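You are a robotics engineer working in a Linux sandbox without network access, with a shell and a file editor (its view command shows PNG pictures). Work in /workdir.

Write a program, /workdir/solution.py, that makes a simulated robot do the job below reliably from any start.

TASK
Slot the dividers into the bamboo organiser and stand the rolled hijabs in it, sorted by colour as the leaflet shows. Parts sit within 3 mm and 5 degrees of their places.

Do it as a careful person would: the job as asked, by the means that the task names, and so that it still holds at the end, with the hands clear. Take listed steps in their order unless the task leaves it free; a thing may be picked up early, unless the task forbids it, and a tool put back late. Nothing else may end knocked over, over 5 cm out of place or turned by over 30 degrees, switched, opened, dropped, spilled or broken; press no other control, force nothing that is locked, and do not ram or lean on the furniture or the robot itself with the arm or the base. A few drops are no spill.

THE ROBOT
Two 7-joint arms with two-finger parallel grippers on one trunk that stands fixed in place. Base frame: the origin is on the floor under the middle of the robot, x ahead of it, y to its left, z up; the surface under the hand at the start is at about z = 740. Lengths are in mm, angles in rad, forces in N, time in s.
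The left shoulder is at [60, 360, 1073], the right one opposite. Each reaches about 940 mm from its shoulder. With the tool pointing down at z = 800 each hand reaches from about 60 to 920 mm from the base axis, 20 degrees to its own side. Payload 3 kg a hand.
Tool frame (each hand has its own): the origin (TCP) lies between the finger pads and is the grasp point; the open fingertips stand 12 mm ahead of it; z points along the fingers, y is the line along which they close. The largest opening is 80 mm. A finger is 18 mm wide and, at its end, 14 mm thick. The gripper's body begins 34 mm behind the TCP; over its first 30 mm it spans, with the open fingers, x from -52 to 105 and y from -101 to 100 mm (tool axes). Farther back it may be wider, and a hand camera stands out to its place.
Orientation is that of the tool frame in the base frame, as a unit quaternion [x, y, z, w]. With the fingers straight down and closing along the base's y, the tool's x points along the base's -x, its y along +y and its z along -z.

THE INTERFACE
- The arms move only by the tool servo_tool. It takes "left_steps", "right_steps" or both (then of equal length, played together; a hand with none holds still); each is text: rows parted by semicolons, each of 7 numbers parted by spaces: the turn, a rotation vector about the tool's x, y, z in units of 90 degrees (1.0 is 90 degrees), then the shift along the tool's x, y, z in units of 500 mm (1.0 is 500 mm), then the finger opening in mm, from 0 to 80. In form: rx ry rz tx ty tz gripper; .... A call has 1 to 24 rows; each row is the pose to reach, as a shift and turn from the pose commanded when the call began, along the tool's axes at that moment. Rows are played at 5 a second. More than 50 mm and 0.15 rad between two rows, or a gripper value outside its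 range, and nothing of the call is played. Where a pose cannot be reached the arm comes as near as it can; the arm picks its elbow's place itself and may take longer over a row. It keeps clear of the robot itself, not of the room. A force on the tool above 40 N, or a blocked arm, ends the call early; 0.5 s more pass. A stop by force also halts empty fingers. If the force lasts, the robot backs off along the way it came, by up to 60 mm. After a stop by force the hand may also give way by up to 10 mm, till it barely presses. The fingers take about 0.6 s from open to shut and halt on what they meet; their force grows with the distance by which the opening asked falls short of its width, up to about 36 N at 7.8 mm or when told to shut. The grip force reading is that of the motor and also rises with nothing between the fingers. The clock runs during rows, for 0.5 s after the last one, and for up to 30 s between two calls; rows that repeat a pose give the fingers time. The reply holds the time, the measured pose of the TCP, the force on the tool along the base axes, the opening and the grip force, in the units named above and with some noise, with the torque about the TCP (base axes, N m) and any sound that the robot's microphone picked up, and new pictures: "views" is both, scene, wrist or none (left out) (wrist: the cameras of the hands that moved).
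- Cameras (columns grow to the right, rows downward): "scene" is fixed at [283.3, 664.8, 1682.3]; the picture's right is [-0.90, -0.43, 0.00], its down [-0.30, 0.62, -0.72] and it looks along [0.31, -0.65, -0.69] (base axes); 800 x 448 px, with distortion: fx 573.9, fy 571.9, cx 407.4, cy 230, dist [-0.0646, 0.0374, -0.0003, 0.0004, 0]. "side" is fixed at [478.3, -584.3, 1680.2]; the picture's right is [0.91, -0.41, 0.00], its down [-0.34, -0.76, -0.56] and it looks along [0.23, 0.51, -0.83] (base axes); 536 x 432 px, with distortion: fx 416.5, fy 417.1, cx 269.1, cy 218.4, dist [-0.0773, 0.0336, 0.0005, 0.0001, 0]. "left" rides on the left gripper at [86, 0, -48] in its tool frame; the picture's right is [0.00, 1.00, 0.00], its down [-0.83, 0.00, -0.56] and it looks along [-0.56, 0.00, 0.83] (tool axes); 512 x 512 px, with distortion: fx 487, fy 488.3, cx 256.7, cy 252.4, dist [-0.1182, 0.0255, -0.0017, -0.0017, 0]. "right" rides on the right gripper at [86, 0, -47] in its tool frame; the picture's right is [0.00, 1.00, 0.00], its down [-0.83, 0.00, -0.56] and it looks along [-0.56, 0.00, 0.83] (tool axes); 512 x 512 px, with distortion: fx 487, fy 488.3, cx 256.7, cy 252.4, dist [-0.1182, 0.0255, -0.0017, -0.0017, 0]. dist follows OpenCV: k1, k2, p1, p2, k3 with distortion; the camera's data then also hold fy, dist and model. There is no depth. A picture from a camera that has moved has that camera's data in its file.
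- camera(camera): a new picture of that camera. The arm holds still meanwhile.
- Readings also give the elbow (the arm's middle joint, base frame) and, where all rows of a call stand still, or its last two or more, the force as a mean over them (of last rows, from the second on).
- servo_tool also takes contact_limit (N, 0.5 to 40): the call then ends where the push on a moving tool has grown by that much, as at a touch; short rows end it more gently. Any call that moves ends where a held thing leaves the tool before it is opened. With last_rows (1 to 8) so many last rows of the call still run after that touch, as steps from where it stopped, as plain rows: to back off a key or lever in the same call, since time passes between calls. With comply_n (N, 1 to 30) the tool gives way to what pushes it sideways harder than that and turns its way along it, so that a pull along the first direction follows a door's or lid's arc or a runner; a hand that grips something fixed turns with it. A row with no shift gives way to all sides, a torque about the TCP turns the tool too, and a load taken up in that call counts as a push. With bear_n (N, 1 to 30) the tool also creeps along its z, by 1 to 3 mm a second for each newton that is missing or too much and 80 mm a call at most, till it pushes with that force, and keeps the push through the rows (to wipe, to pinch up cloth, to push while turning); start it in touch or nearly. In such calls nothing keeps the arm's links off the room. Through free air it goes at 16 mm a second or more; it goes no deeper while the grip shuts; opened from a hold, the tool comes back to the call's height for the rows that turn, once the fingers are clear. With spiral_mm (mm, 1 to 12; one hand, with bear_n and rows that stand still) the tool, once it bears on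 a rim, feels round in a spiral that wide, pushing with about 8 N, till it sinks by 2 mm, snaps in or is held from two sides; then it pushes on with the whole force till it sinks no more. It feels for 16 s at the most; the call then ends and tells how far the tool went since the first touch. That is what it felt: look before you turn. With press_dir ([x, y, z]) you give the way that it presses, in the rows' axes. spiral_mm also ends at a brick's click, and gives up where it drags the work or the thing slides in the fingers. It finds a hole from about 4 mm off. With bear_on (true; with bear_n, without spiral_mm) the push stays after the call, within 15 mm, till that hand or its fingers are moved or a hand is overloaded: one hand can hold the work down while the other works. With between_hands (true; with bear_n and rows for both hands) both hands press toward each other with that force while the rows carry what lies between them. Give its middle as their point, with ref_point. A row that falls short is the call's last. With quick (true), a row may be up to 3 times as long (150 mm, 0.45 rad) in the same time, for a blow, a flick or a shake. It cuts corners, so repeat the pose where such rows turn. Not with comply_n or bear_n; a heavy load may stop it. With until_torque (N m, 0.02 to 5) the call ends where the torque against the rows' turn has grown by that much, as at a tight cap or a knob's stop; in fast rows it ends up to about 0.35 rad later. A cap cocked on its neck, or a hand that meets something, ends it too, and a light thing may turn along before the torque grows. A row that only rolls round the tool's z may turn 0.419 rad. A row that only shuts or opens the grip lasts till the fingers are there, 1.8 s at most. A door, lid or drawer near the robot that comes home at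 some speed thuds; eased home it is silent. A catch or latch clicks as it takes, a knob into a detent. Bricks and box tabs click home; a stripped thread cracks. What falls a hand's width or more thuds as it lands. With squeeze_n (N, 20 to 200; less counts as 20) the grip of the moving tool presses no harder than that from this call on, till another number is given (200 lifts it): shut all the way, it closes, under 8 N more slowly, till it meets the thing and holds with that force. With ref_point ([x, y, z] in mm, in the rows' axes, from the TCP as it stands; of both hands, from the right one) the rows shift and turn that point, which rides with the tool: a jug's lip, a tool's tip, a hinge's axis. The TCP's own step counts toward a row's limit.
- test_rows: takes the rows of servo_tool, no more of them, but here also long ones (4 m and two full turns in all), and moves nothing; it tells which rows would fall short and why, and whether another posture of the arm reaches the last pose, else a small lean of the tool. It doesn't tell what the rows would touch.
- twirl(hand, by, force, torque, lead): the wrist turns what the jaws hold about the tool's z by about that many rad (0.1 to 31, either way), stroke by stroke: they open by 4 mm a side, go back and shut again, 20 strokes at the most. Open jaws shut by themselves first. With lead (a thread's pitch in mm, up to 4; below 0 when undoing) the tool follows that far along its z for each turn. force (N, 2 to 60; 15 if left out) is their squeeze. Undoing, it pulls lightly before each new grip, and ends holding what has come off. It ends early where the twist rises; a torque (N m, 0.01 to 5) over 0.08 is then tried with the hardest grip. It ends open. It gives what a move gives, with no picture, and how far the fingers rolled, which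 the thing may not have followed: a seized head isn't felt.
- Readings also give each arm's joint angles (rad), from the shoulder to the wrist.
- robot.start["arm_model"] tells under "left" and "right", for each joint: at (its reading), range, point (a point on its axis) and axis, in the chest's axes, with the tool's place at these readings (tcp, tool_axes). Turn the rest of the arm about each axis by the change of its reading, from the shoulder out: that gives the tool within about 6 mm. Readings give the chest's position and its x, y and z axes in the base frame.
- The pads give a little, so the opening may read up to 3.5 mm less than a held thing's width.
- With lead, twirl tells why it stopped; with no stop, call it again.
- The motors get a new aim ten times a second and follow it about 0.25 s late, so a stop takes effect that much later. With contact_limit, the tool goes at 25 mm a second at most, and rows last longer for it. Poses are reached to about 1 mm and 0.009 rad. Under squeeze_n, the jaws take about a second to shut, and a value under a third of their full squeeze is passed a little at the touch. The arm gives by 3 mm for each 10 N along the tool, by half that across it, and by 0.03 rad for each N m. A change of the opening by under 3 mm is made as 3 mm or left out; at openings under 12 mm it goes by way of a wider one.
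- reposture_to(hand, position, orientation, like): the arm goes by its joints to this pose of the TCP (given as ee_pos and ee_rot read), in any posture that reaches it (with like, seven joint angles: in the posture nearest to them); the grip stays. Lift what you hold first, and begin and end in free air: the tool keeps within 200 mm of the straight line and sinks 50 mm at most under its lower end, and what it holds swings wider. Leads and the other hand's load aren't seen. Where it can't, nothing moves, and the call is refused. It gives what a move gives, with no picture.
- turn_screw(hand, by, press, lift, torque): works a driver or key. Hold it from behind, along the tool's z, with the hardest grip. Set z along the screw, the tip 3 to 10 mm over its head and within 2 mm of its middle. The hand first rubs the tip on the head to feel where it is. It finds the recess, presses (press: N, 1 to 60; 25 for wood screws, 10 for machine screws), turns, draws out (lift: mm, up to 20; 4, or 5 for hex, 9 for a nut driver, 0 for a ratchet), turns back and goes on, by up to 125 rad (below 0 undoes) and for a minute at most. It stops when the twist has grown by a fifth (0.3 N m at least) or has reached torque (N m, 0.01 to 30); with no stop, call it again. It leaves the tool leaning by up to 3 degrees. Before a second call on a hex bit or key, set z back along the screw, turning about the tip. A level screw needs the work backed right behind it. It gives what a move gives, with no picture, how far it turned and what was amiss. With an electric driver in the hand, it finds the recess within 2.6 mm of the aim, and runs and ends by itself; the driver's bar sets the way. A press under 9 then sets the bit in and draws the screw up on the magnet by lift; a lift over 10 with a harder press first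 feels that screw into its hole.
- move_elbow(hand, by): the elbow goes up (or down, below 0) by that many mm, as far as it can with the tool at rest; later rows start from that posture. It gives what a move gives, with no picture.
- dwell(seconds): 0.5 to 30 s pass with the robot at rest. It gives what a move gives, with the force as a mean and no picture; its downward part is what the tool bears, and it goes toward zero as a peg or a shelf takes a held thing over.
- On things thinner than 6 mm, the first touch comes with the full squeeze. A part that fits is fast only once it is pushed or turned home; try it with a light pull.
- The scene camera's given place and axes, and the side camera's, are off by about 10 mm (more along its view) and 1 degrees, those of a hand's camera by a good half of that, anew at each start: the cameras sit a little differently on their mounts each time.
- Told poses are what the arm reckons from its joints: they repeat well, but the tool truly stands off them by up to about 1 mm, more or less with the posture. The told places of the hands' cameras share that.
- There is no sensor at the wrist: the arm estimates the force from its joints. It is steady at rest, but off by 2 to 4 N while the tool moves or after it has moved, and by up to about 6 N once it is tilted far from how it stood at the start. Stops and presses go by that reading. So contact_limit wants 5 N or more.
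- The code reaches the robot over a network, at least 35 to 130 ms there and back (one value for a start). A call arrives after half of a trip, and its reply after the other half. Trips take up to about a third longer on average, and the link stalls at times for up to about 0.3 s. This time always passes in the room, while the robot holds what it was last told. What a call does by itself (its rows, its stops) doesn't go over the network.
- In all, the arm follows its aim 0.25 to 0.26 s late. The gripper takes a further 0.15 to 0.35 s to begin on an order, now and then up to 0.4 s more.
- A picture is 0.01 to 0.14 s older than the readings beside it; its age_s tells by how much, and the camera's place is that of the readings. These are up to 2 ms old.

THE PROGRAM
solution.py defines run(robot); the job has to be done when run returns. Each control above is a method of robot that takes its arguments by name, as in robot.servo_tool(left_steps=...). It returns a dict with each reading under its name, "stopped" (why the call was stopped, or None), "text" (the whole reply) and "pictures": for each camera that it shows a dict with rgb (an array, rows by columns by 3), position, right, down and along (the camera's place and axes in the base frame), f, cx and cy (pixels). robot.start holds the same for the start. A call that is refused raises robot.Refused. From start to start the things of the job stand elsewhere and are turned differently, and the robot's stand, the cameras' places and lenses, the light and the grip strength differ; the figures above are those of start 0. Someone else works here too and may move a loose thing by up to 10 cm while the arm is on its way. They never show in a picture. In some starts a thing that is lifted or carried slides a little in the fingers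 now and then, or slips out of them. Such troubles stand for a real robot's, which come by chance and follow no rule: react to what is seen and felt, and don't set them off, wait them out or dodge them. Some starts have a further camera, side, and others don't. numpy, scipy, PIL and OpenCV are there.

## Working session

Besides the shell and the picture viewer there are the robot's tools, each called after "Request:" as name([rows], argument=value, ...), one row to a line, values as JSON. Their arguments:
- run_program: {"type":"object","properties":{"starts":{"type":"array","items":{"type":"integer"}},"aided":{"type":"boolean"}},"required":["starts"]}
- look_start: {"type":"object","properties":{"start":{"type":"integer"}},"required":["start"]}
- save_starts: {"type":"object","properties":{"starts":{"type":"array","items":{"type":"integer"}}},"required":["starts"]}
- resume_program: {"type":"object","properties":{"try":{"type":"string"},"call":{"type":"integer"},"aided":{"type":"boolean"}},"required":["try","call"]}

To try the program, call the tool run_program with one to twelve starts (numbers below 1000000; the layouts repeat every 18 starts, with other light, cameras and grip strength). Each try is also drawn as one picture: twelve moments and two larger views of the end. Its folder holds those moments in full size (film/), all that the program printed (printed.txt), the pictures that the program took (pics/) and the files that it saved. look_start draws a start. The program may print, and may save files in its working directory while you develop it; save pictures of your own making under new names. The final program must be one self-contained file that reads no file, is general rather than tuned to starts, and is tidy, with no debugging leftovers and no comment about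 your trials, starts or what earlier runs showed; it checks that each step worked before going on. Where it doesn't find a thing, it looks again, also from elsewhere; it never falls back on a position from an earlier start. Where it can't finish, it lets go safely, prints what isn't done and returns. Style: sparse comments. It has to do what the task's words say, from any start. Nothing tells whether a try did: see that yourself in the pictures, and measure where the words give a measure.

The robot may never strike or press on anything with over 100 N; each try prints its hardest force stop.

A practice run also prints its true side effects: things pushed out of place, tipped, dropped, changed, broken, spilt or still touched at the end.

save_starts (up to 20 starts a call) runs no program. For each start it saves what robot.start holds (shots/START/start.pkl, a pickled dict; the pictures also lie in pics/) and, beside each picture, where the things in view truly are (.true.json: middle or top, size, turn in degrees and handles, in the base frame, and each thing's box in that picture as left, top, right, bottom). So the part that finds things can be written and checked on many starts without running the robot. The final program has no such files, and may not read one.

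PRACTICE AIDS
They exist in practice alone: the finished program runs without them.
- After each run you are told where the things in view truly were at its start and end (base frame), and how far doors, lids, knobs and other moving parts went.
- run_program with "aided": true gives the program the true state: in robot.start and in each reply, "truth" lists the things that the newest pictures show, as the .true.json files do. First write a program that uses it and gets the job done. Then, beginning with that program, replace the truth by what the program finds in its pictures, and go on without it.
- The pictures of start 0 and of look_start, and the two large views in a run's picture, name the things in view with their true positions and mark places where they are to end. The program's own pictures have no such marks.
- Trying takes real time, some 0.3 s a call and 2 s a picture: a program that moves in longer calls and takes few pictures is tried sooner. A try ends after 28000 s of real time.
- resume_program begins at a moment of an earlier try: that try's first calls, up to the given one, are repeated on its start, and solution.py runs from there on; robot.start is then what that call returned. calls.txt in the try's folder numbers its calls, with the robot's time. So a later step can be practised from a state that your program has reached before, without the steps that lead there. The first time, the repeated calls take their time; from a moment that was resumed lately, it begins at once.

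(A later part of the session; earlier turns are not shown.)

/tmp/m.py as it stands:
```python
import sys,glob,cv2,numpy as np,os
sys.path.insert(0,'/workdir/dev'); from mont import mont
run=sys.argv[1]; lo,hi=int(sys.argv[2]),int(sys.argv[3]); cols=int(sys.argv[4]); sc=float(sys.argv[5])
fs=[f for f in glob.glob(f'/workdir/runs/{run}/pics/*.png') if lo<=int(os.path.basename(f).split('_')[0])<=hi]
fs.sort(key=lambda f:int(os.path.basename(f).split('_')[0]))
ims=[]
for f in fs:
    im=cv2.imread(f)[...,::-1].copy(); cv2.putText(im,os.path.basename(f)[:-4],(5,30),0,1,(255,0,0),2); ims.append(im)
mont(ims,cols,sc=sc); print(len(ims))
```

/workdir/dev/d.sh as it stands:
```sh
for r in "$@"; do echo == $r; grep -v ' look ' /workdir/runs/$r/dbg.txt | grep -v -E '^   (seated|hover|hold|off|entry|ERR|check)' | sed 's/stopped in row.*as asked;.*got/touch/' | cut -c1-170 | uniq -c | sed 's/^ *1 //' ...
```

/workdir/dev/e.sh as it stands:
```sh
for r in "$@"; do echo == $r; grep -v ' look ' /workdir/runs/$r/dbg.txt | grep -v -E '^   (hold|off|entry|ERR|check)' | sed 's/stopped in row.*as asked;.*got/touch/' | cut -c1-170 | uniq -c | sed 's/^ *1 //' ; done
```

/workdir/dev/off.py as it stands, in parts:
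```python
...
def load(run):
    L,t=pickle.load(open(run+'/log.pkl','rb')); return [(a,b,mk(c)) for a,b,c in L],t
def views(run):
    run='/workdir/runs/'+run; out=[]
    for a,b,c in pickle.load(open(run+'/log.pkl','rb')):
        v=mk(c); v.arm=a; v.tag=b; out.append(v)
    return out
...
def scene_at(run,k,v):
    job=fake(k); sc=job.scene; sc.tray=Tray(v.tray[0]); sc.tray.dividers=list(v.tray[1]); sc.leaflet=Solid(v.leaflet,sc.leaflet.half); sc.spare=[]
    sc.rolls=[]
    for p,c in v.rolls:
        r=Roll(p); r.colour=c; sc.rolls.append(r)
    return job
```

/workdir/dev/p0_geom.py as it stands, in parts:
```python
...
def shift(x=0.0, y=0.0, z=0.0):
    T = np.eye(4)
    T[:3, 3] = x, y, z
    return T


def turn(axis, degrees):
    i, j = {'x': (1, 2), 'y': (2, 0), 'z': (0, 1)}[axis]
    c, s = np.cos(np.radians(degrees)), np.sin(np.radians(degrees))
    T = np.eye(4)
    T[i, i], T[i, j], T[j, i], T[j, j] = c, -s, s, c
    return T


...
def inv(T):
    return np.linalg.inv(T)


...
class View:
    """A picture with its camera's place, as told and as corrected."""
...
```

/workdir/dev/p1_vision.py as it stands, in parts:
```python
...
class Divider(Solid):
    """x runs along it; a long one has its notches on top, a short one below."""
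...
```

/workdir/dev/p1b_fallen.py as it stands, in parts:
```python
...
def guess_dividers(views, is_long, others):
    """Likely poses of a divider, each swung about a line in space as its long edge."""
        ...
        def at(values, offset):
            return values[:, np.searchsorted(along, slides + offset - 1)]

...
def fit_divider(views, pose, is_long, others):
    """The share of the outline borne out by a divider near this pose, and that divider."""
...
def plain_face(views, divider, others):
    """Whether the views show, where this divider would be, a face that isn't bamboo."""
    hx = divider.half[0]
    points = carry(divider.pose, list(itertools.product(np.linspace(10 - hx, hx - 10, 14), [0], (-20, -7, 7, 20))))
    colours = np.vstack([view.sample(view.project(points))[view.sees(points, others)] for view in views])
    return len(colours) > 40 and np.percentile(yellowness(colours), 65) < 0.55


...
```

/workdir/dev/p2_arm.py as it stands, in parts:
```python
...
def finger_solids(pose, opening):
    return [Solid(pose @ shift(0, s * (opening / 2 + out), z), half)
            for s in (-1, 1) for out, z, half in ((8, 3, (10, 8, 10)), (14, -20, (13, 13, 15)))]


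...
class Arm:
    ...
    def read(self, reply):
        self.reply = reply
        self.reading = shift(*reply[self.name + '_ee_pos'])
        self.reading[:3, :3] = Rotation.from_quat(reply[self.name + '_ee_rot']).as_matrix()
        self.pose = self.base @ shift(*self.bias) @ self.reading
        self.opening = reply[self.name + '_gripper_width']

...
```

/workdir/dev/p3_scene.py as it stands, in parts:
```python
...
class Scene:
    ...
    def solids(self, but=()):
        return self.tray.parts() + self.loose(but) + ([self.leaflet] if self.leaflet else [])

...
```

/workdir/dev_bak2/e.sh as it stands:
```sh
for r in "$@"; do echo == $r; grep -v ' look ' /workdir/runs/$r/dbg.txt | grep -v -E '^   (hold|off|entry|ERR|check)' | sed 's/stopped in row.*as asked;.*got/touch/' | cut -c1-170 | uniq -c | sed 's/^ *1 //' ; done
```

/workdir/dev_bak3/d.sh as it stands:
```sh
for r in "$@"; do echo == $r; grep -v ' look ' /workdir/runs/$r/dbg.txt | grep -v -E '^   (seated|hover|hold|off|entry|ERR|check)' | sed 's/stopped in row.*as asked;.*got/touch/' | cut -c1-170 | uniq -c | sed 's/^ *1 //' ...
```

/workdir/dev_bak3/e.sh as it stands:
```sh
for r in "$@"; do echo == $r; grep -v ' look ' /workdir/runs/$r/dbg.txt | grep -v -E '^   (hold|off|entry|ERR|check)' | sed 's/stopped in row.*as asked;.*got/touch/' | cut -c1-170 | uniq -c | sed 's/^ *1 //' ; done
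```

Request:
run_program(starts=[207], aided=true)

```text
start 207: the program ran to its end; ended at 772 s after 462 calls; force stops 0; side effects: none; picture: runs/027_start207/film.png
truly, at the start (base frame, mm): bamboo organiser middle [649.0, 34.0, 772.0], turned -90.0 degrees; long divider middle [821.0, 136.0, 775.0], turned -89.0 degrees; long divider middle [856.0, 136.0, 775.0], turned -89.0 degrees; short divider middle [792.0, -110.0, 775.0], turned -90.0 degrees; short divider middle [827.0, -110.0, 775.0], turned -90.0 degrees; short divider middle [862.0, -110.0, 775.0], turned -90.0 degrees; rolled hijab middle [642.0, -160.0, 786.0], turned -163.0 degrees; rolled hijab middle [425.0, 199.0, 786.0], turned 82.0 degrees; rolled hijab middle [647.0, -241.0, 786.0], turned -155.0 degrees; rolled hijab middle [524.0, 291.0, 786.0], turned 58.0 degrees; rolled hijab middle [737.0, 222.0, 786.0], turned 51.0 degrees; rolled hijab middle [530.0, -237.0, 786.0], turned -141.0 degrees; rolled hijab middle [796.0, 321.0, 786.0], turned 169.0 degrees; rolled hijab middle [799.0, -256.0, 786.0], turned -126.0 degrees; rolled hijab middle [437.0, -64.0, 786.0], turned 8.0 degrees; rolled hijab middle [618.0, 387.0, 786.0], turned 46.0 degrees
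truly, at the end (base frame, mm): bamboo organiser middle [649.0, 34.0, 772.0], turned -90.0 degrees; long divider middle [681.0, 34.0, 774.0], turned -90.0 degrees; long divider middle [617.0, 34.0, 774.0], turned -90.0 degrees; short divider middle [649.0, 98.0, 774.0], turned 180.0 degrees; short divider middle [650.0, 34.0, 774.0], turned -180.0 degrees; short divider middle [649.0, -30.0, 774.0], turned -180.0 degrees; rolled hijab middle [714.0, 130.0, 791.0], turned -163.0 degrees; rolled hijab middle [714.0, 66.0, 791.0], turned 38.0 degrees; rolled hijab middle [714.0, 3.0, 791.0], turned -139.0 degrees; rolled hijab middle [715.0, -60.0, 791.0], turned 14.0 degrees; rolled hijab middle [649.0, 131.0, 791.0], turned 67.0 degrees; rolled hijab middle [650.0, 67.0, 791.0], turned -125.0 degrees; rolled hijab middle [650.0, 2.0, 791.0], turned 155.0 degrees; rolled hijab middle [649.0, -62.0, 791.0], turned -81.0 degrees; rolled hijab middle [585.0, 131.0, 791.0], turned -8.0 degrees; rolled hijab middle [584.0, 66.0, 791.0], turned 16.0 degrees
  NOTE slot (False,) it slipped out of the fingers 
  NOTE slot (False,) it isn't right down in its grooves 
  NOTE _dstand ('purple',) it doesn't stand in the middle of its cell 
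FINAL 10 1.9
END 771.9 764.2
```

```bash
cd /workdir; cp dev/clean_v1.py solution.py; sh dev/d.sh 027_start207 | head -40; cat runs/026_start207/pics/151_right.json; python3 /tmp/m.py 026_start207 303 620 8 0.4
```

```text
== 027_start207
  NOTE slot (False,) it slipped out of the fingers 
  NOTE slot (False,) it isn't right down in its grooves 
   placed green 0.6253788123312041
   placed teal 0.7666208786394325
   placed blue 0.5639082463474828
   placed purple 1.7956081857015687
  NOTE _dstand ('purple',) it doesn't stand in the middle of its cell 
   placed purple 1.161862610688328
   placed yellow 0.7958362662577364
   placed orange 0.9860726694466931
   placed red 0.36443913776550396
   placed pink 0.8574485266710465
   placed white 0.9940928977757537
   placed tan 0.885691979027465
   placed brown 1.1024703137229888
   placed black 1.2739728745811578
FINAL 10 1.9
{"position": [734.8, -268.5, 1099.6], "right": [-0.9963, 0.0867, 0.0], "down": [0.0718, 0.8251, 0.5604], "along": [0.0485, 0.5583, -0.8282], "f": 487.0, "cx": 256.7, "cy": 252.4, "fy": 488.3, "dist": [-0.1182, 0.0255, -0.0017, -0.0017, 0], "model": "radial", "age_s": 0.027}128
```

```bash
cd /workdir; ls runs/026_start207/pics | grep png | sort -n | awk -F_ '$1>620' | tr '\n' ' '; python3 /tmp/m.py 026_start207 303 410 7 0.42; ls runs/026_start207/film
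```

```text
622_right.png 624_right.png 626_right.png 629_left.png 631_left.png 633_left.png 635_left.png 637_left.png 640_left.png 642_left.png 645_left.png 647_left.png 649_left.png 653_right.png 655_right.png 657_right.png 659_right.png 661_right.png 664_right.png 666_right.png 669_right.png 671_right.png 674_right.png 677_left.png 679_left.png 681_left.png 683_left.png 685_left.png 689_left.png 692_right.png 694_right.png 697_left.png 699_left.png 703_right.png 705_right.png 708_left.png 710_left.png 712_left.png 714_left.png 718_left.png 721_right.png 723_right.png 725_right.png 728_right.png 730_right.png 732_right.png 734_right.png 736_right.png 738_right.png 740_right.png 744_left.png 746_left.png 748_left.png 750_left.png 752_left.png 755_right.png 757_right.png 759_right.png 761_right.png 764_right.png 767_left.png 769_left.png 771_left.png 773_left.png 775_left.png 779_left.png 781_left.png 783_left.png 785_left.png 787_left.png 790_left.png 44
00_0s.png
01_40s.png
02_95s.png
03_139s.png
04_223s.png
05_337s.png
06_548s.png
07_766s.png
08_961s.png
09_1137s.png
10_1406s.png
11_1626s.png
```

View /workdir/pics/a.png

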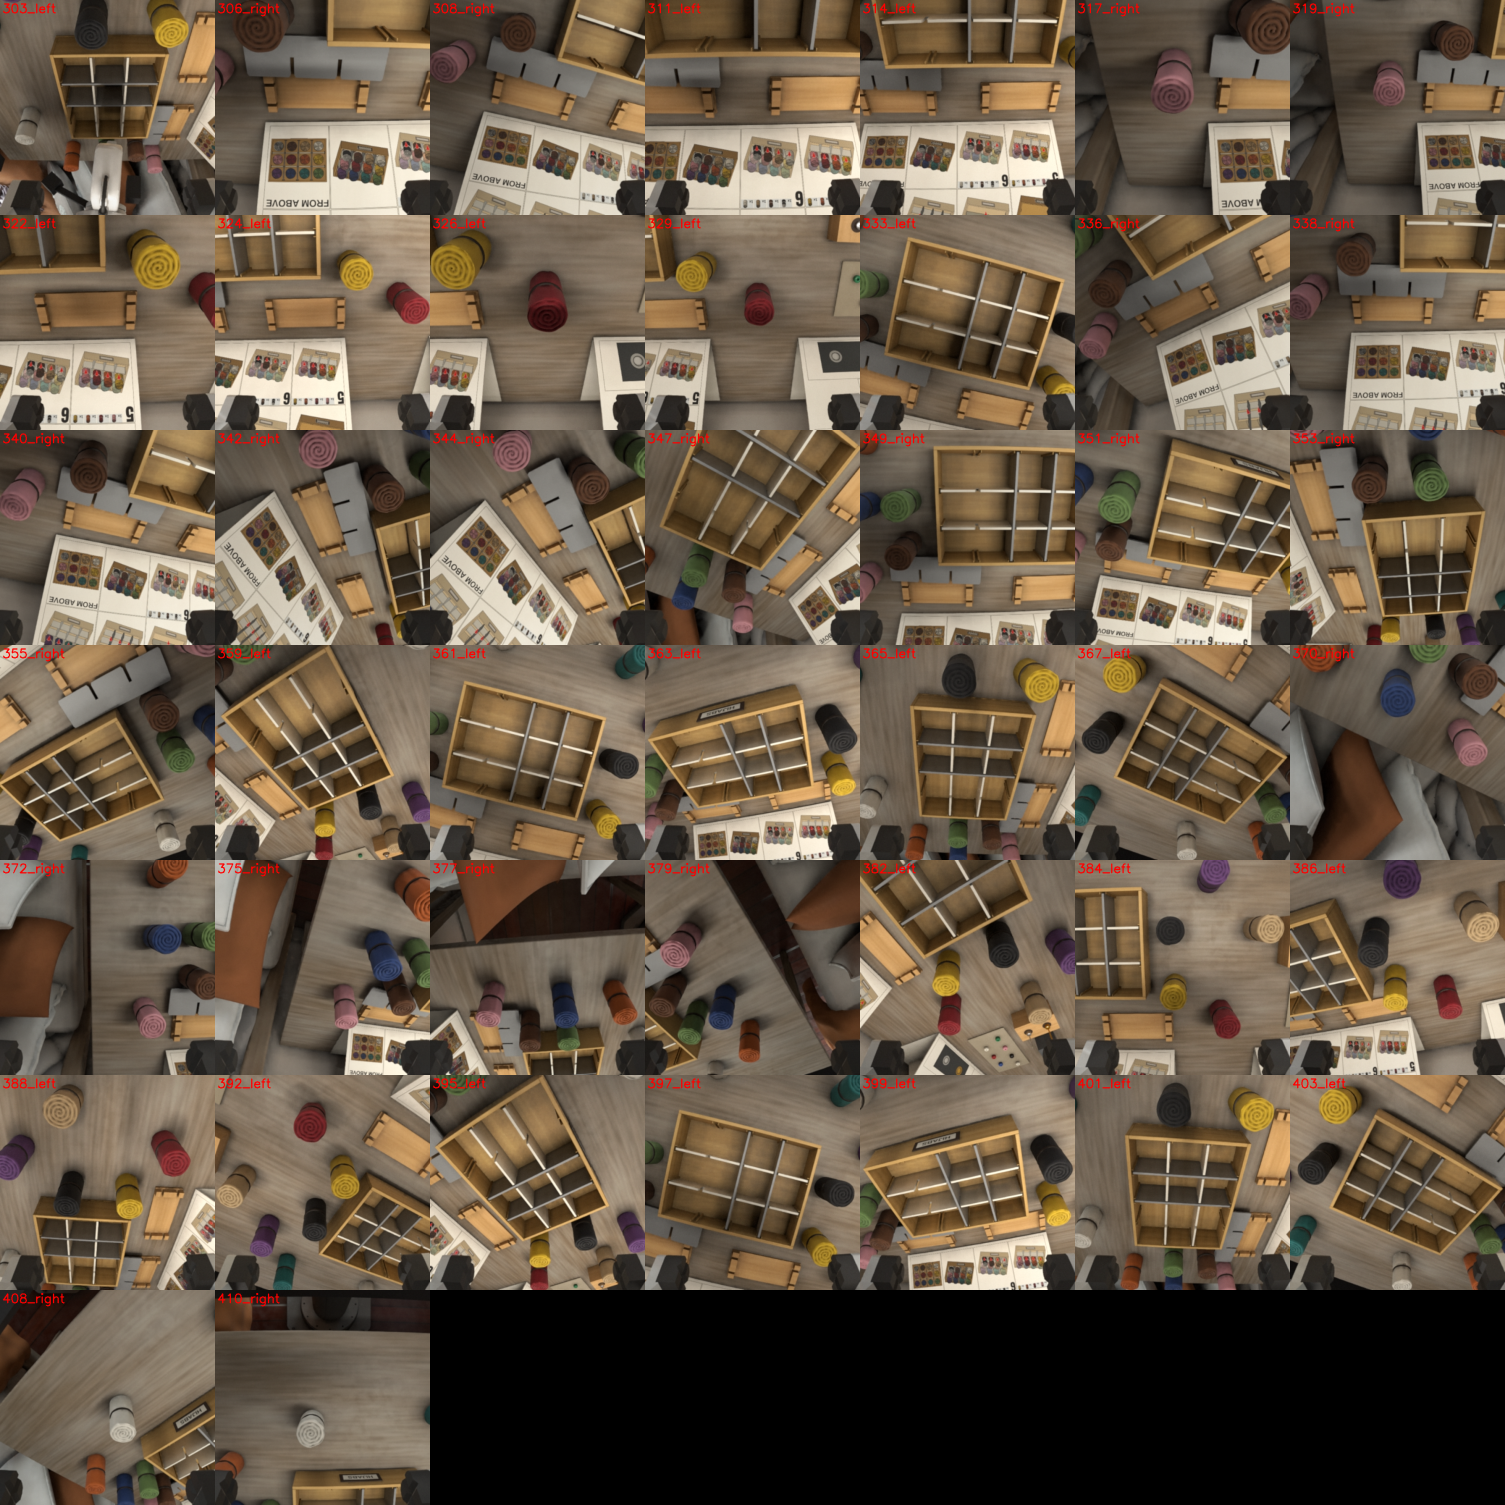

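```bash
cd /workdir; cat > dev/r1.py <<'E'
exec(open('/workdir/dev/off.py').read())
import os
def pic(run,n):
    f=glob.glob(f'/workdir/runs/{run}/pics/{n:03d}_*.png'); f=[x for x in f if 'left' in x or 'right' in x][0]
    d=json.load(open(f[:-4]+'.json')); d['rgb']=cv2.imread(f)[...,::-1]; v=View(d); v.arm='left' if 'left' in os.path.basename(f) else 'right'; return v
REF=views('027_start207')
def fixed(run,n):
    v=pic(run,n); r=[r for r in REF if r.arm==v.arm][-1]
    v.pose=r.base@v.told@r.mount; v.tool=r.base@v.told@inv(r.camera); v.blockers=finger_solids(v.tool,80); return v
ref=[r for r in REF if r.tag=='pinch'][2]
job=scene_at('027_start207',207%18,ref); sc=job.scene
E
cat > /tmp/t.py <<'E'
exec(open('/workdir/dev/r1.py').read())
print(sc.tray.pose, len(sc.tray.dividers), [ (r.colour,r.at) for r in sc.rolls])
for ns,spare in (((143,145,147,151,153),1),((157,159,161,163,166),1),((336,338,340,342,344),0),((347,349,351,353,355),0)):
    vs=[fixed('026_start207',n) for n in ns]
    sc.spare=[Divider(shift(x,-110,775)@turn('z',90),False) for x in (827,862)] if spare else []
    others=sc.solids()
    G=guess_dividers(vs,False,others)
    print(ns)
    for s,p in G[:12]:
        pf=plain_face(vs,Divider(p,False),others)
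        fits=[fit_divider(vs,p@turn('x',f),False,others) for f in (0,180)]
        print('  %.2f'%s,p[:3,3],p[:3,0],p[:3,2],pf,[(round(a,2),d.at.round(0).tolist(),d.pose[:3,2].round(2).tolist()) for a,d in fits])
E
python3 /tmp/t.py
```

```text
[[  0.     1.     0.   650.1 ]
 [ -1.     0.     0.    32.97]
 [  0.     0.     1.   772.  ]
 [  0.     0.     0.     1.  ]] 2 [('green', array([ 642.03, -161.1 ,  786.  ])), ('white', array([437.15, -65.15, 786.  ])), ('teal', array([426.34, 196.62, 786.  ])), ('black', array([623.02, 216.85, 786.  ])), ('yellow', array([736.99, 220.34, 786.  ])), ('red', array([797.26, 319.8 , 786.  ])), ('tan', array([618.39, 385.86, 786.  ])), ('purple', array([525.29, 289.43, 786.  ])), ('brown', array([ 726.67, -165.4 ,  786.  ])), ('pink', array([ 797.79, -257.16,  786.  ])), ('blue', array([ 647.52, -242.22,  786.  ])), ('orange', array([ 529.99, -237.03,  786.  ]))]
(143, 145, 147, 151, 153)
  1.10 [745.92  63.15 772.4 ] [ 0.03  1.   -0.05] [0.05 0.04 1.  ] False [(np.float64(0.42), [747.0, 63.0, 771.0], [0.13, 0.04, 0.99]), (np.float64(0.0), [749.0, 55.0, 772.0], [-0.01, -0.05, -1.0])]
  1.08 [746.13  63.81 782.4 ] [-0.  1. -0.] [0.11 0.   0.99] False [(np.float64(0.67), [746.0, 63.0, 783.0], [0.02, -0.01, 1.0]), (np.float64(0.64), [746.0, 63.0, 783.0], [-0.02, 0.0, -1.0])]
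  1.04 [752.32  64.48 764.26] [ 0.01  1.   -0.04] [0.11 0.04 0.99] False [(np.float64(0.26), [754.0, 65.0, 768.0], [0.0, 0.04, 1.0]), (np.float64(0.34), [756.0, 71.0, 755.0], [-0.2, -0.07, -0.98])]
  1.04 [682.44   4.33 766.27] [-0.01  1.    0.  ] [ 0.02  0.   -1.  ] False [(np.float64(0.28), [677.0, 0.0, 769.0], [0.09, -0.04, -0.99]), (np.float64(0.26), [685.0, 4.0, 766.0], [-0.15, -0.04, 0.99])]
  1.03 [753.85  66.98 762.19] [-0.  1.  0.] [ 0.11 -0.    0.99] False [(np.float64(0.14), [751.0, 70.0, 759.0], [-0.01, 0.0, 1.0]), (np.float64(0.16), [752.0, 63.0, 760.0], [-0.0, 0.02, -1.0])]
  1.03 [751.12  64.99 768.95] [-0.02  1.    0.05] [ 0.12 -0.04  0.99] False [(np.float64(0.2), [750.0, 69.0, 776.0], [0.07, -0.04, 1.0]), (np.float64(0.14), [749.0, 66.0, 774.0], [-0.06, 0.04, -1.0])]
  1.03 [755.6   67.2  762.99] [-0.02  1.    0.02] [-0.02 -0.02  1.  ] False [(np.float64(0.6), [751.0, 67.0, 768.0], [-0.24, 0.0, 0.97]), (np.float64(0.41), [753.0, 66.0, 769.0], [0.18, -0.0, -0.98])]
  1.02 [757.52   5.82 758.52] [-0.  1.  0.] [ 0.04 -0.    1.  ] True [(np.float64(0.5), [755.0, 8.0, 758.0], [-0.01, -0.04, 1.0]), (np.float64(0.45), [755.0, 5.0, 751.0], [-0.05, -0.03, -1.0])]
  1.00 [757.56  66.2  738.65] [-0.  1.  0.] [-0.04 -0.   -1.  ] True [(np.float64(0.53), [753.0, 72.0, 736.0], [-0.12, 0.0, -0.99]), (np.float64(0.54), [753.0, 65.0, 736.0], [0.12, -0.0, 0.99])]
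  1.00 [750.9   64.39 771.84] [-0.02  1.    0.02] [ 0.11 -0.02  0.99] False [(np.float64(0.0), [749.0, 56.0, 774.0], [0.04, -0.02, 1.0]), (np.float64(0.0), [749.0, 56.0, 774.0], [-0.04, 0.02, -1.0])]
  0.99 [747.89  60.97 778.16] [ 0.01 -1.    0.01] [0.18 0.01 0.98] False [(np.float64(0.36), [749.0, 63.0, 776.0], [0.17, -0.02, 0.99]), (np.float64(0.12), [747.0, 59.0, 775.0], [-0.03, 0.0, -1.0])]
  0.97 [ 651.65 -100.61  776.82] [ 1.   -0.    0.01] [-0.01 -0.03  1.  ] False [(np.float64(0.0), [644.0, -97.0, 775.0], [-0.01, -0.03, 1.0]), (np.float64(0.0), [644.0, -97.0, 775.0], [0.01, 0.03, -1.0])]
(157, 159, 161, 163, 166)
  1.15 [651.27 -72.7  804.03] [1.   0.01 0.01] [ 0.01 -1.   -0.  ] False [(np.float64(0.15), [652.0, -71.0, 802.0], [0.01, -1.0, 0.02]), (np.float64(0.21), [650.0, -71.0, 804.0], [-0.01, 1.0, 0.01])]
  1.08 [551.24   1.04 779.95] [ 0. -1.  0.] [0.11 0.   0.99] False [(np.float64(0.48), [548.0, 10.0, 775.0], [0.08, 0.01, 1.0]), (np.float64(0.2), [548.0, -7.0, 775.0], [-0.09, -0.01, -1.0])]
  1.08 [551.51   2.9  776.78] [-0.02  1.   -0.03] [0.11 0.04 0.99] False [(np.float64(0.22), [550.0, -7.0, 773.0], [0.14, 0.01, 0.99]), (np.float64(0.0), [550.0, -5.0, 775.0], [-0.03, -0.02, -1.0])]
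  1.05 [750.45  68.25 772.84] [ 0.01  1.   -0.02] [0.11 0.02 0.99] False [(np.float64(0.0), [750.0, 60.0, 774.0], [0.03, 0.02, 1.0]), (np.float64(0.0), [750.0, 60.0, 774.0], [-0.03, -0.02, -1.0])]
  1.04 [650.76 -67.25 807.07] [-1. -0.  0.] [ 0.   -0.99  0.14] False [(np.float64(0.25), [650.0, -72.0, 801.0], [0.0, -1.0, 0.0]), (np.float64(0.25), [650.0, -72.0, 801.0], [-0.0, 1.0, -0.01])]
  1.03 [552.02   3.85 783.53] [ 0.01 -1.    0.  ] [0.11 0.   0.99] False [(np.float64(0.47), [549.0, 11.0, 776.0], [0.11, 0.01, 0.99]), (np.float64(0.45), [548.0, 0.0, 777.0], [-0.11, -0.0, -0.99])]
  1.00 [551.99   3.32 780.69] [ 0.02 -1.    0.02] [0.11 0.02 0.99] False [(np.float64(0.08), [545.0, 3.0, 778.0], [0.1, -0.01, 1.0]), (np.float64(0.05), [547.0, 3.0, 776.0], [-0.1, 0.01, -0.99])]
  0.99 [649.52 -74.21 805.27] [-1. -0.  0.] [ 0.   -1.    0.07] False [(np.float64(0.45), [651.0, -72.0, 802.0], [-0.0, -1.0, 0.02]), (np.float64(0.22), [650.0, -72.0, 801.0], [-0.01, 1.0, -0.01])]
  0.98 [651.94 -73.38 805.57] [1.   0.   0.01] [-0.   -0.98  0.21] False [(np.float64(0.34), [651.0, -71.0, 801.0], [0.01, -1.0, -0.0]), (np.float64(0.13), [653.0, -72.0, 803.0], [0.0, 0.99, -0.15])]
  0.96 [650.74 -99.43 767.15] [1.   0.   0.01] [ 0.01 -0.03 -1.  ] False [(np.float64(0.21), [642.0, -95.0, 767.0], [0.02, -0.04, -1.0]), (np.float64(0.17), [643.0, -96.0, 767.0], [-0.03, 0.07, 1.0])]
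  0.95 [755.49  70.78 762.24] [-0.  1. -0.] [0.11 0.   0.99] False [(np.float64(0.24), [752.0, 67.0, 766.0], [-0.04, 0.01, 1.0]), (np.float64(0.27), [753.0, 66.0, 768.0], [0.05, -0.01, -1.0])]
  0.94 [552.53  -6.77 776.36] [-0.   -1.   -0.01] [-0.16 -0.01  0.99] False [(np.float64(0.18), [554.0, 2.0, 774.0], [-0.0, -0.01, 1.0]), (np.float64(0.1), [552.0, 2.0, 774.0], [0.01, 0.01, -1.0])]
(336, 338, 340, 342, 344)
  1.15 [754.28   3.1  743.71] [-0.    1.   -0.01] [-0.04 -0.01 -1.  ] True [(np.float64(0.26), [753.0, 9.0, 745.0], [0.0, -0.0, -1.0]), (np.float64(0.28), [753.0, 3.0, 745.0], [-0.0, 0.01, 1.0])]
  1.14 [753.82   3.94 755.71] [-0.    1.   -0.01] [0.04 0.01 1.  ] False [(np.float64(0.32), [751.0, 1.0, 750.0], [0.06, 0.09, 0.99]), (np.float64(0.18), [753.0, 6.0, 756.0], [-0.02, -0.03, -1.0])]
  1.14 [756.4    2.97 754.91] [ 0.    1.   -0.03] [0.05 0.03 1.  ] True [(np.float64(0.39), [755.0, 8.0, 749.0], [0.06, 0.02, 1.0]), (np.float64(0.32), [755.0, 5.0, 749.0], [-0.05, -0.04, -1.0])]
  1.13 [756.23   3.17 758.32] [-0.  1. -0.] [0.04 0.   1.  ] True [(np.float64(0.46), [756.0, 2.0, 763.0], [-0.05, 0.01, 1.0]), (np.float64(0.49), [756.0, -3.0, 768.0], [0.07, 0.08, -0.99])]
  1.13 [753.38  -2.63 767.19] [-0.    1.   -0.01] [0.04 0.01 1.  ] False [(np.float64(0.32), [754.0, -8.0, 776.0], [0.04, -0.01, 1.0]), (np.float64(0.41), [754.0, -10.0, 771.0], [-0.03, 0.04, -1.0])]
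  1.13 [755.35   2.42 740.2 ] [ 0.    1.   -0.03] [-0.05 -0.03 -1.  ] True [(np.float64(0.2), [750.0, 11.0, 739.0], [0.01, -0.03, -1.0]), (np.float64(0.34), [755.0, -3.0, 743.0], [-0.08, 0.03, 1.0])]
  1.12 [753.54   2.57 763.03] [-0.    1.   -0.01] [0.04 0.01 1.  ] False [(np.float64(0.41), [754.0, 3.0, 773.0], [0.01, -0.04, 1.0]), (np.float64(0.25), [754.0, -0.0, 772.0], [-0.04, 0.05, -1.0])]
  1.11 [757.32   2.8  748.44] [ 0. -1.  0.] [0.04 0.   1.  ] True [(np.float64(0.57), [757.0, 2.0, 747.0], [-0.02, 0.02, 1.0]), (np.float64(0.42), [757.0, 7.0, 747.0], [0.01, -0.01, -1.0])]
  1.11 [755.08   1.92 736.48] [-0.   -1.    0.03] [-0.05 -0.03 -1.  ] True [(np.float64(0.08), [751.0, 2.0, 736.0], [-0.01, -0.01, -1.0]), (np.float64(0.08), [751.0, 2.0, 735.0], [0.01, 0.0, 1.0])]
  1.08 [753.73  35.61 772.46] [ 0.01  1.   -0.05] [ 0.23 -0.05 -0.97] True [(np.float64(0.46), [753.0, 34.0, 774.0], [0.17, -0.03, -0.99]), (np.float64(0.34), [750.0, 28.0, 775.0], [-0.05, 0.09, 0.99])]
  1.07 [756.89   2.83 761.75] [ 0.01  1.   -0.02] [0.04 0.02 1.  ] True [(np.float64(0.31), [754.0, -1.0, 767.0], [0.0, 0.02, 1.0]), (np.float64(0.4), [754.0, 2.0, 768.0], [-0.01, 0.08, -1.0])]
  1.06 [758.29   4.7  744.22] [-0.  1.  0.] [ 0.11 -0.    0.99] True [(np.float64(0.5), [757.0, 7.0, 746.0], [-0.01, -0.03, 1.0]), (np.float64(0.34), [755.0, 7.0, 747.0], [-0.06, -0.03, -1.0])]
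(347, 349, 351, 353, 355)
  1.66 [648.67  63.93 804.97] [-1. -0.  0.] [ 0.   -1.   -0.07] True [(np.float64(0.72), [650.0, 65.0, 801.0], [0.01, -1.0, -0.02]), (np.float64(0.71), [650.0, 65.0, 801.0], [-0.0, 1.0, 0.02])]
  1.63 [650.06  63.16 805.45] [ 1.    0.01 -0.02] [-0.01  1.    0.07] True [(np.float64(0.72), [650.0, 65.0, 801.0], [-0.0, 1.0, 0.03]), (np.float64(0.71), [650.0, 65.0, 801.0], [0.01, -1.0, -0.02])]
  1.60 [649.3   65.6  802.29] [ 1.  0. -0.] [ 0.   -1.   -0.07] True [(np.float64(0.7), [650.0, 65.0, 801.0], [0.01, -1.0, -0.02]), (np.float64(0.71), [650.0, 65.0, 801.0], [-0.0, 1.0, 0.02])]
  1.60 [649.81  62.34 806.15] [-1.   -0.02  0.03] [ 0.02 -1.   -0.  ] True [(np.float64(0.7), [650.0, 65.0, 801.0], [0.01, -1.0, -0.02]), (np.float64(0.66), [648.0, 65.0, 801.0], [-0.0, 1.0, 0.03])]
  1.59 [649.76  63.15 806.67] [1. 0. 0.] [-0.    0.99  0.14] True [(np.float64(0.72), [650.0, 65.0, 801.0], [-0.0, 1.0, 0.02]), (np.float64(0.7), [650.0, 65.0, 801.0], [0.01, -1.0, -0.02])]
  1.57 [650.91  65.29 801.25] [ 1.    0.01 -0.01] [ 0.01 -0.99 -0.14] True [(np.float64(0.71), [649.0, 64.0, 802.0], [0.0, -1.0, -0.02]), (np.float64(0.67), [650.0, 65.0, 801.0], [-0.01, 1.0, 0.02])]
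  1.56 [649.52  65.3  803.22] [-1.    0.03 -0.02] [-0.03 -1.    0.  ] True [(np.float64(0.7), [650.0, 65.0, 801.0], [0.01, -1.0, -0.02]), (np.float64(0.7), [649.0, 65.0, 801.0], [-0.0, 1.0, 0.02])]
  1.54 [649.87  62.56 802.59] [-1.  0.  0.] [-0.   -0.99 -0.14] True [(np.float64(0.71), [650.0, 65.0, 801.0], [0.01, -1.0, -0.02]), (np.float64(0.72), [650.0, 65.0, 801.0], [-0.0, 1.0, 0.03])]
  1.51 [649.64  66.78 801.45] [ 1.    0.01 -0.01] [ 0.01 -1.   -0.  ] True [(np.float64(0.72), [650.0, 65.0, 801.0], [0.01, -1.0, -0.02]), (np.float64(0.72), [650.0, 65.0, 801.0], [-0.0, 1.0, 0.03])]
  1.51 [649.51  67.11 803.42] [-1. -0. -0.] [-0.    0.99  0.14] True [(np.float64(0.71), [650.0, 65.0, 801.0], [-0.0, 1.0, 0.03]), (np.float64(0.69), [650.0, 65.0, 801.0], [0.01, -1.0, -0.02])]
  1.51 [647.91  61.53 806.96] [-1.  0.  0.] [-0. -1.  0.] True [(np.float64(0.54), [649.0, 62.0, 807.0], [0.01, -1.0, 0.03]), (np.float64(0.73), [650.0, 65.0, 801.0], [-0.0, 1.0, 0.02])]
  1.47 [649.39  59.37 805.13] [ 1. -0. -0.] [-0.   -1.   -0.07] True [(np.float64(0.74), [650.0, 64.0, 802.0], [0.0, -1.0, -0.02]), (np.float64(0.76), [650.0, 64.0, 802.0], [-0.0, 1.0, 0.02])]
```

```bash
cd /workdir; grep -l "find_fallen_divider" dev/t*.py; for f in $(grep -l "find_fallen_divider" dev/t*.py | tail -3); do echo "## $f"; cat $f; done; ls runs | sed 's/_start.*//' | uniq -c | tr '\n' ' '; nproc; free -g | head -2; df -h /workdir | tail -1
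```

```text
dev/t17.py
dev/t23.py
## dev/t17.py
exec(open('dev/off.py').read())
ims=[]; _fd=fit_divider
for run in sys.argv[1:]:
    V=views(run)
    for i,v in enumerate(V):
        if not hasattr(v,'dropped'): continue
        vs=V[i-4:i+1]; is_long,spare,at=v.dropped
        others=Tray(*v.tray).parts()+[Roll(p) for p,c in v.rolls]+[Divider(*s) for s in spare]+[Solid(v.leaflet,(50,1000,400))]
        T={tuple(t['centre']):t for w in vs for t in w.truth if 'divider' in t['name']}; F=[]
        def fit_divider(*a):
            share,d=_fd(*a); t=min(T.values(),key=lambda t:np.linalg.norm(t['centre']-d.at))
            P=carry(d.pose, list(itertools.product(np.linspace(10 - d.half[0], d.half[0] - 10, 14), [0], (-20, -7, 7, 20))))
            c=np.vstack([w.sample(w.project(P))[w.sees(P, others)] for w in vs]+[[1,1,1]])
            F.append((share,np.percentile(yellowness(c),65),np.linalg.norm(t['centre']-d.at),np.degrees(np.arccos(d.pose[2,2])),t['tilt'])); return share,d
        t0=time.time(); d=find_fallen_divider(vs,is_long,others)
        print(run,i,is_long,len(F),round(time.time()-t0,1),' | '.join('%.2f y%.2f e%.0f t%.0f/%d'%f[:5] for f in sorted(F)[::-1][:5]))
        ims.append(draw(vs[1],d,others) if d else vs[1])
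show(ims,5,.58)
## dev/t23.py
exec(open('/workdir/dev/off.py').read())
V=views('022_start4'); job=scene_at('',4,V[26]); sc=job.scene
sc.spare=[d for d in fake(4).scene.spare if d.is_long][1:]
vs=V[22:27]
print([(t['name'],t['centre'],t.get('yaw')) for t in V[23].truth if 'long' in t['name']])
d=find_fallen_divider(vs,True,sc.solids()); print(d.pose)
pickle.dump(d.pose,open('/tmp/d4.pkl','wb'))
show([draw(v,d,sc.solids()) for v in vs]+[V[27]],3,.8)
      1 002       1 003       1 004       1 005       9 006       1 007       4 008       8 009       1 010       6 011       3 012       1 013       1 014       1 015       4 016       3 017       4 018       3 019       3 020       3 021       4 022      12 023      12 024      12 025      12 026       1 027 2
               total        used        free      shared  buff/cache   available
Mem:               3           0           2           0           0           3
/dev/vda        252G  9.0G   73G  12% /
```

```bash
cd /workdir; grep -n "print('  " dev/p*.py; sh dev/e.sh 027_start207 | head -20; for d in runs/*/; do n=$(grep -c "FORCED DROP Divider" $d/dbg.txt 2>/dev/null); [ "$n" != "" ] && [ "$n" != "0" ] && echo -n "$(basename $d):$n "; done
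```

```text
dev/p3_scene.py:124:        print('   seated', round(share, 2), visible, off * [1, 1, 1, 57, 57, 57])
dev/p4_job.py:370:        print('   hover', arm.name, round(share, 2), visible, hold[0, 3], lean)
dev/p4_job.py:446:        print('   hold', round(share, 2), _)
dev/p4_job.py:467:                print('   off', untwist(inv(raised(scene.tray.pose @ place, 88)) @ divider.pose) * [1, 1, 1, 57, 57, 57])
dev/p4_job.py:475:            print('   entry', apart(before, arm.in_hand))
dev/p4_job.py:480:            print('  NOTE entry failed', nudge)
dev/p4_job.py:577:        print('   fallen', roll.colour, roll.at, round(slant(roll.pose @ FLIP)), arm.name, round(_, 1), round(slant(hold)), round(slant(roll.pose @ hold)))
dev/p4_job.py:643:        print('   placed', colour, self.misplacement(roll, colour))
dev/p4_job.py:650:            print('   check', colour, self.misplacement(roll, colour))
dev/p4_job.py:689:                print('  NOTE', step.__name__, arguments[:1], trouble, '' if isinstance(error, Trouble) else traceback.format_exc())
== 027_start207
   hover left 0.81 106 16.0 0
   seated 0.75 234 [0.  0.2 0.9 0.  1.1 0. ]
   hover left 0.85 149 16.0 -12
   seated 0.93 228 [0.  0.5 0.1 0.  0.1 0. ]
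   hover right 1.0 70 0.0 0
   seated 0.99 124 [0.  0.2 0.1 0.  0.2 0.2]
   hover right 1.0 70 0.0 -6
  NOTE slot (False,) it slipped out of the fingers 
   seated 0.31 149 [0.  1.  6.  0.  0.4 0. ]
   hover right 0.94 70 0.0 0
   seated 0.97 126 [0.  0.6 0.3 0.  0.  0.1]
   hover right 0.95 66 0.0 -12
   seated 0.76 130 [0.  0.  2.  0.  1.4 0.3]
  NOTE slot (False,) it isn't right down in its grooves 
   seated 0.97 336 [0.  0.2 0.2 0.  0.  0.6]
   placed green 0.6253788123312041
   placed teal 0.7666208786394325
   placed blue 0.5639082463474828
   placed purple 1.7956081857015687
018_start1:5 018_start5:4 018_start9:5 021_start10:3 021_start2:5 021_start7:5 022_start10:3 022_start15:5 022_start16:5 022_start4:1 
```

```bash
cd /workdir; cat > dev/mkset.py <<'E'
exec(open('/workdir/dev/off.py').read())
import re,os
S=[]
for run in sorted(os.listdir('/workdir/runs')):
    if run[:3]<'018' or not os.path.exists(f'/workdir/runs/{run}/log.pkl'): continue
    lines=open(f'/workdir/runs/{run}/dbg.txt').read().split('\n')
    L=None; raw=pickle.load(open(f'/workdir/runs/{run}/log.pkl','rb'))
    for i in range(4,len(raw)):
        if not all(r[1]=='view' for r in raw[i-4:i+1]): continue
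        d=raw[i][2]
        if d.get('leaflet') is None or len(d['tray'][1])>=5: continue
        k=[n for n,l in enumerate(lines) if l.startswith('  #%d look'%i)]
        nxt=lines[k[0]+1] if k else ''
        if not (nxt.startswith('   seated') or 'dropped' in d): continue
        T={tuple(t['centre']):t for r in raw[i-4:i+1] for t in (r[2]['truth'] or []) if 'divider' in t['name']}
        S.append((run,i,[r[2] for r in raw[i-4:i+1]],list(T.values())))
        print(run,i,len(d['tray'][1]),nxt[:24],[(t['name'][0],[int(c) for c in t['centre']],t.get('yaw'),t.get('tilt')) for t in T.values() if abs(t['centre'][2]-774.5)>1 or t.get('tilt',0)>5])
pickle.dump(S,open('/tmp/set.pkl','wb')); print(len(S), S[0][3][0])
E
python3 dev/mkset.py
```

```text
018_start1 25 0   #26 look right call 76 []
018_start1 34 0   #35 look left call 106 []
018_start1 42 0   #43 look right call 13 []
018_start1 50 0   #51 look right call 16 [('s', [619, -17, 747], -115.0, 90), ('s', [625, -70, 780], -91.0, 90)]
018_start1 58 0  [('s', [619, -17, 747], -115.0, 90), ('s', [625, -70, 780], -91.0, 90), ('s', [784, -160, 760], -90.0, 90)]
018_start5 35 1   #36 look left call 103 [('s', [778, -111, 781], -90.0, 31)]
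018_start5 43 1   #44 look right call 13 [('l', [816, 149, 760], -85.0, 90), ('s', [778, -111, 781], -90.0, 31)]
018_start5 51 1   #52 look right call 15 [('l', [816, 149, 760], -85.0, 90), ('s', [777, -111, 781], -90.0, 30), ('s', [702, -15, 794], -105.0, 55)]
018_start5 59 1  [('l', [816, 149, 760], -85.0, 90), ('s', [715, -27, 779], -90.0, 90), ('s', [643, 20, 787], -148.0, 78)]
018_start9 25 0   #26 look right call 74 [('l', [788, 135, 753], -89.0, 112)]
018_start9 34 0   #35 look left call 104 [('l', [788, 135, 753], -89.0, 112), ('s', [684, 110, 783], -163.0, 96)]
018_start9 42 0   #43 look right call 13 [('l', [787, 135, 753], -90.0, 113), ('s', [684, 110, 783], -163.0, 96)]
018_start9 50 0   #51 look right call 15 [('l', [787, 135, 753], -90.0, 113), ('s', [684, 111, 783], -162.0, 94), ('s', [641, 64, 768], -102.0, 110)]
018_start9 58 0  [('l', [787, 135, 753], -90.0, 113), ('s', [684, 111, 783], -162.0, 94), ('s', [641, 64, 768], -102.0, 110), ('s', [830, -111, 760], -90.0, 90)]
021_start10 26 0    seated 0.19 622 [ 0.  [('l', [782, 113, 764], -92.0, 37)]
021_start10 34 0    seated 0.17 558 [ 0.  [('l', [782, 113, 764], -92.0, 37)]
021_start10 42 0    seated 0.2 628 [0.1 1 [('l', [782, 113, 764], -92.0, 37)]
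021_start10 50 0    seated 0.21 578 [0.1  [('l', [782, 113, 764], -92.0, 37)]
021_start10 58 0    seated 0.17 549 [ 0.  [('l', [782, 113, 764], -92.0, 37)]
021_start10 77 1    seated 0.85 604 [0.   []
021_start10 87 2    seated 0.52 71 [0.  1 [('s', [781, -95, 779], -93.0, 40)]
021_start10 92 2    seated 0.23 311 [0.   [('s', [781, -95, 779], -93.0, 40)]
021_start10 111 2    seated 0.71 73 [0.  1 [('s', [780, -95, 778], -93.0, 43)]
021_start10 116 2    seated 0.22 312 [0.   [('s', [780, -95, 778], -93.0, 43)]
021_start10 123 2    seated 0.43 75 [0.  1 [('s', [780, -95, 778], -93.0, 43)]
021_start10 128 2    seated 0.22 306 [0.   [('s', [780, -95, 778], -93.0, 43)]
021_start10 135 2    seated 0.56 71 [0.  1 [('s', [780, -95, 778], -93.0, 43)]
021_start10 140 2    seated 0.23 310 [0.   [('s', [780, -95, 778], -93.0, 43)]
021_start10 147 2    seated 0.44 71 [0.  1 [('s', [780, -95, 778], -93.0, 43)]
021_start10 152 2    seated 0.26 309 [0.   [('s', [780, -95, 778], -93.0, 43)]
021_start10 159 2    seated 0.51 73 [0.  1 [('s', [780, -95, 778], -93.0, 43)]
021_start10 164 2    seated 0.26 306 [0.   [('s', [780, -95, 778], -93.0, 43)]
021_start10 171 2    seated 0.62 73 [0.  0 [('s', [780, -95, 778], -93.0, 43)]
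021_start10 176 2    seated 0.25 311 [0.   [('s', [780, -95, 778], -93.0, 43)]
021_start2 26 0    seated 0.08 308 [ 0.  []
021_start2 43 1    seated 0.21 883 [0.   [('l', [520, -94, 805], -81.0, 15)]
021_start2 60 2    seated 0.31 96 [ 0.   []
021_start2 79 3    seated 0.34 100 [0.   []
021_start2 96 4    seated 0.28 206 [0.   [('s', [758, -209, 760], -90.0, 90)]
021_start2 103 4    seated 0.26 220 [0.   [('s', [747, -211, 760], -81.0, 90)]
021_start7 26 0    seated 0.15 836 [0.   [('l', [583, -51, 781], -165.0, 92)]
021_start7 45 1    seated 0.33 58 [0.  0 [('l', [795, 76, 775], -87.0, 6)]
021_start7 62 2    seated 0.41 51 [ 0.1  []
021_start7 79 3    seated 0.24 66 [ 0.2  [('s', [725, -270, 760], -91.0, 90)]
021_start7 96 4    seated 0.33 86 [ 0.   [('s', [777, -259, 760], -86.0, 90)]
022_start10 26 0    seated 0.27 874 [ 0.  [('l', [650, 6, 780], -92.0, 91)]
022_start10 43 1    seated 0.0 4 [ 0.   2 []
022_start10 48 1    seated 0.22 463 [ 0.1 []
022_start10 53 1    seated 0.0 0 [ 0.   2 []
022_start10 71 2    seated 0.28 497 [ 0.  [('s', [720, 14, 747], -89.0, 90)]
022_start10 76 2    seated 0.23 316 [0.   [('s', [720, 14, 747], -89.0, 90)]
022_start10 81 2    seated 0.21 307 [0.   [('s', [720, 14, 747], -89.0, 90)]
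022_start10 86 2    seated 0.25 489 [0.   [('s', [720, 14, 747], -89.0, 90)]
022_start10 92 2    seated 0.26 490 [0.   [('s', [720, 14, 747], -89.0, 90)]
022_start10 98 2    seated 0.27 478 [0.   [('s', [720, 14, 747], -89.0, 90)]
022_start10 104 2    seated 0.25 489 [0.   [('s', [720, 14, 747], -89.0, 90)]
022_start10 110 2    seated 0.25 475 [0.   [('s', [720, 14, 747], -89.0, 90)]
022_start10 116 2    seated 0.25 477 [0.   [('s', [720, 14, 747], -89.0, 90)]
022_start10 121 2    seated 0.22 313 [0.   [('s', [720, 14, 747], -89.0, 90)]
022_start10 126 2    seated 0.19 306 [ 0.  [('s', [720, 14, 747], -89.0, 90)]
022_start10 131 2    seated 0.26 490 [0.   [('s', [720, 14, 747], -89.0, 90)]
022_start10 137 2    seated 0.23 477 [0.   [('s', [720, 14, 747], -89.0, 90)]
022_start15 27 0    seated 0.11 598 [0.   [('l', [617, -3, 787], -92.0, 90)]
022_start15 44 1    seated 0.2 5 [ 0.   0 []
022_start15 61 2    seated 0.23 334 [0.   [('s', [656, -82, 806], -122.0, 89)]
022_start15 78 3    seated 0.22 496 [ 0.  [('s', [628, -123, 806], -148.0, 90)]
022_start15 95 4    seated 0.23 192 [0.   [('s', [774, -208, 760], -89.0, 90)]
022_start16 26 0    seated 0.11 495 [ 0.1 []
022_start16 45 1    seated 0.11 878 [ 0.  [('l', [562, 77, 782], -92.0, 90)]
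022_start16 65 2    seated 0.3 186 [0.  1 [('s', [736, -99, 787], -90.0, 0)]
022_start16 82 3    seated 0.29 136 [0.   []
022_start16 99 4    seated 0.24 471 [ 0.  [('s', [779, -33, 760], -110.0, 93)]
022_start16 104 4    seated 0.21 338 [0.   [('s', [779, -33, 760], -110.0, 93)]
022_start4 26 0    seated 0.1 476 [ 0.   [('l', [786, 137, 779], -96.0, 40), ('l', [805, 136, 775], -96.0, 6)]
022_start4 38 0    seated 0.18 309 [ 0.1 [('l', [786, 137, 779], -96.0, 40), ('l', [805, 136, 775], -96.0, 6)]
022_start4 49 0    seated 0.11 385 [ 0.1 [('l', [786, 137, 779], -96.0, 40), ('l', [805, 136, 775], -96.0, 6)]
022_start4 60 0    seated 0.11 386 [ 0.  [('l', [786, 137, 779], -96.0, 40), ('l', [805, 136, 775], -96.0, 6)]
022_start4 83 0    seated 0.11 379 [ 0.1 [('l', [786, 137, 779], -96.0, 40), ('l', [805, 136, 775], -96.0, 6)]
022_start4 90 0    seated 0.08 462 [ 0.1 [('l', [786, 137, 779], -96.0, 40), ('l', [805, 136, 775], -96.0, 6)]
022_start4 101 0    seated 0.12 387 [ 0.1 [('l', [786, 137, 779], -96.0, 40), ('l', [805, 136, 775], -96.0, 6)]
023_start103 32 0    seated 0.94 604 [0.   []
023_start107 44 2    seated 0.46 74 [ 0.   [('s', [795, -209, 775], -90.0, 6)]
023_start107 61 3    seated 0.4 118 [0.  3 []
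023_start109 40 1    seated 0.0 0 [ 0.   2 []
024_start116 66 4    seated 0.0 0 [ 0.   2 []
024_start116 71 4    seated 0.25 107 [0.   []
024_start116 76 4    seated 0.1 10 [ 0.    []
024_start116 81 4    seated 0.18 72 [ 0.   []
024_start116 86 4    seated 0.18 300 [0.   []
024_start116 91 4    seated 0.6 42 [ 0.1   []
024_start116 96 4    seated 0.24 143 [0.   []
024_start116 102 4    seated 0.0 0 [ 0.   2 []
024_start116 107 4    seated 0.28 109 [0.   []
024_start116 112 4    seated 0.07 15 [ 0.3  []
024_start116 117 4    seated 0.24 68 [ 0.   []
024_start116 122 4    seated 0.2 297 [0.  1 []
024_start116 127 4    seated 0.6 48 [ 0.    []
024_start116 132 4    seated 0.26 156 [0.1  []
024_start116 138 4    seated 0.0 0 [ 0.   2 []
024_start117 38 1    seated 0.0 0 [ 0.   2 []
024_start117 80 4    seated 1.0 340 [0.  0 []
024_start118 38 1    seated 0.0 5 [ 0.   2 []
024_start118 75 4    seated 0.27 366 [0.   [('s', [826, -96, 760], -94.0, 90)]
024_start120 53 3    seated 0.29 108 [0.   []
027_start207 54 3    seated 0.31 149 [0.   [('s', [823, -110, 775], -90.0, 6)]
027_start207 77 4    seated 0.97 336 [0.   []
106 {'name': 'long divider', 'centre': [773.0, 86.0, 775.0], 'size': [254.0, 4.0, 58.0], 'yaw': -92.0, 'tilt': 0, 'foot_top_z': [746.0, 804.0]}
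```

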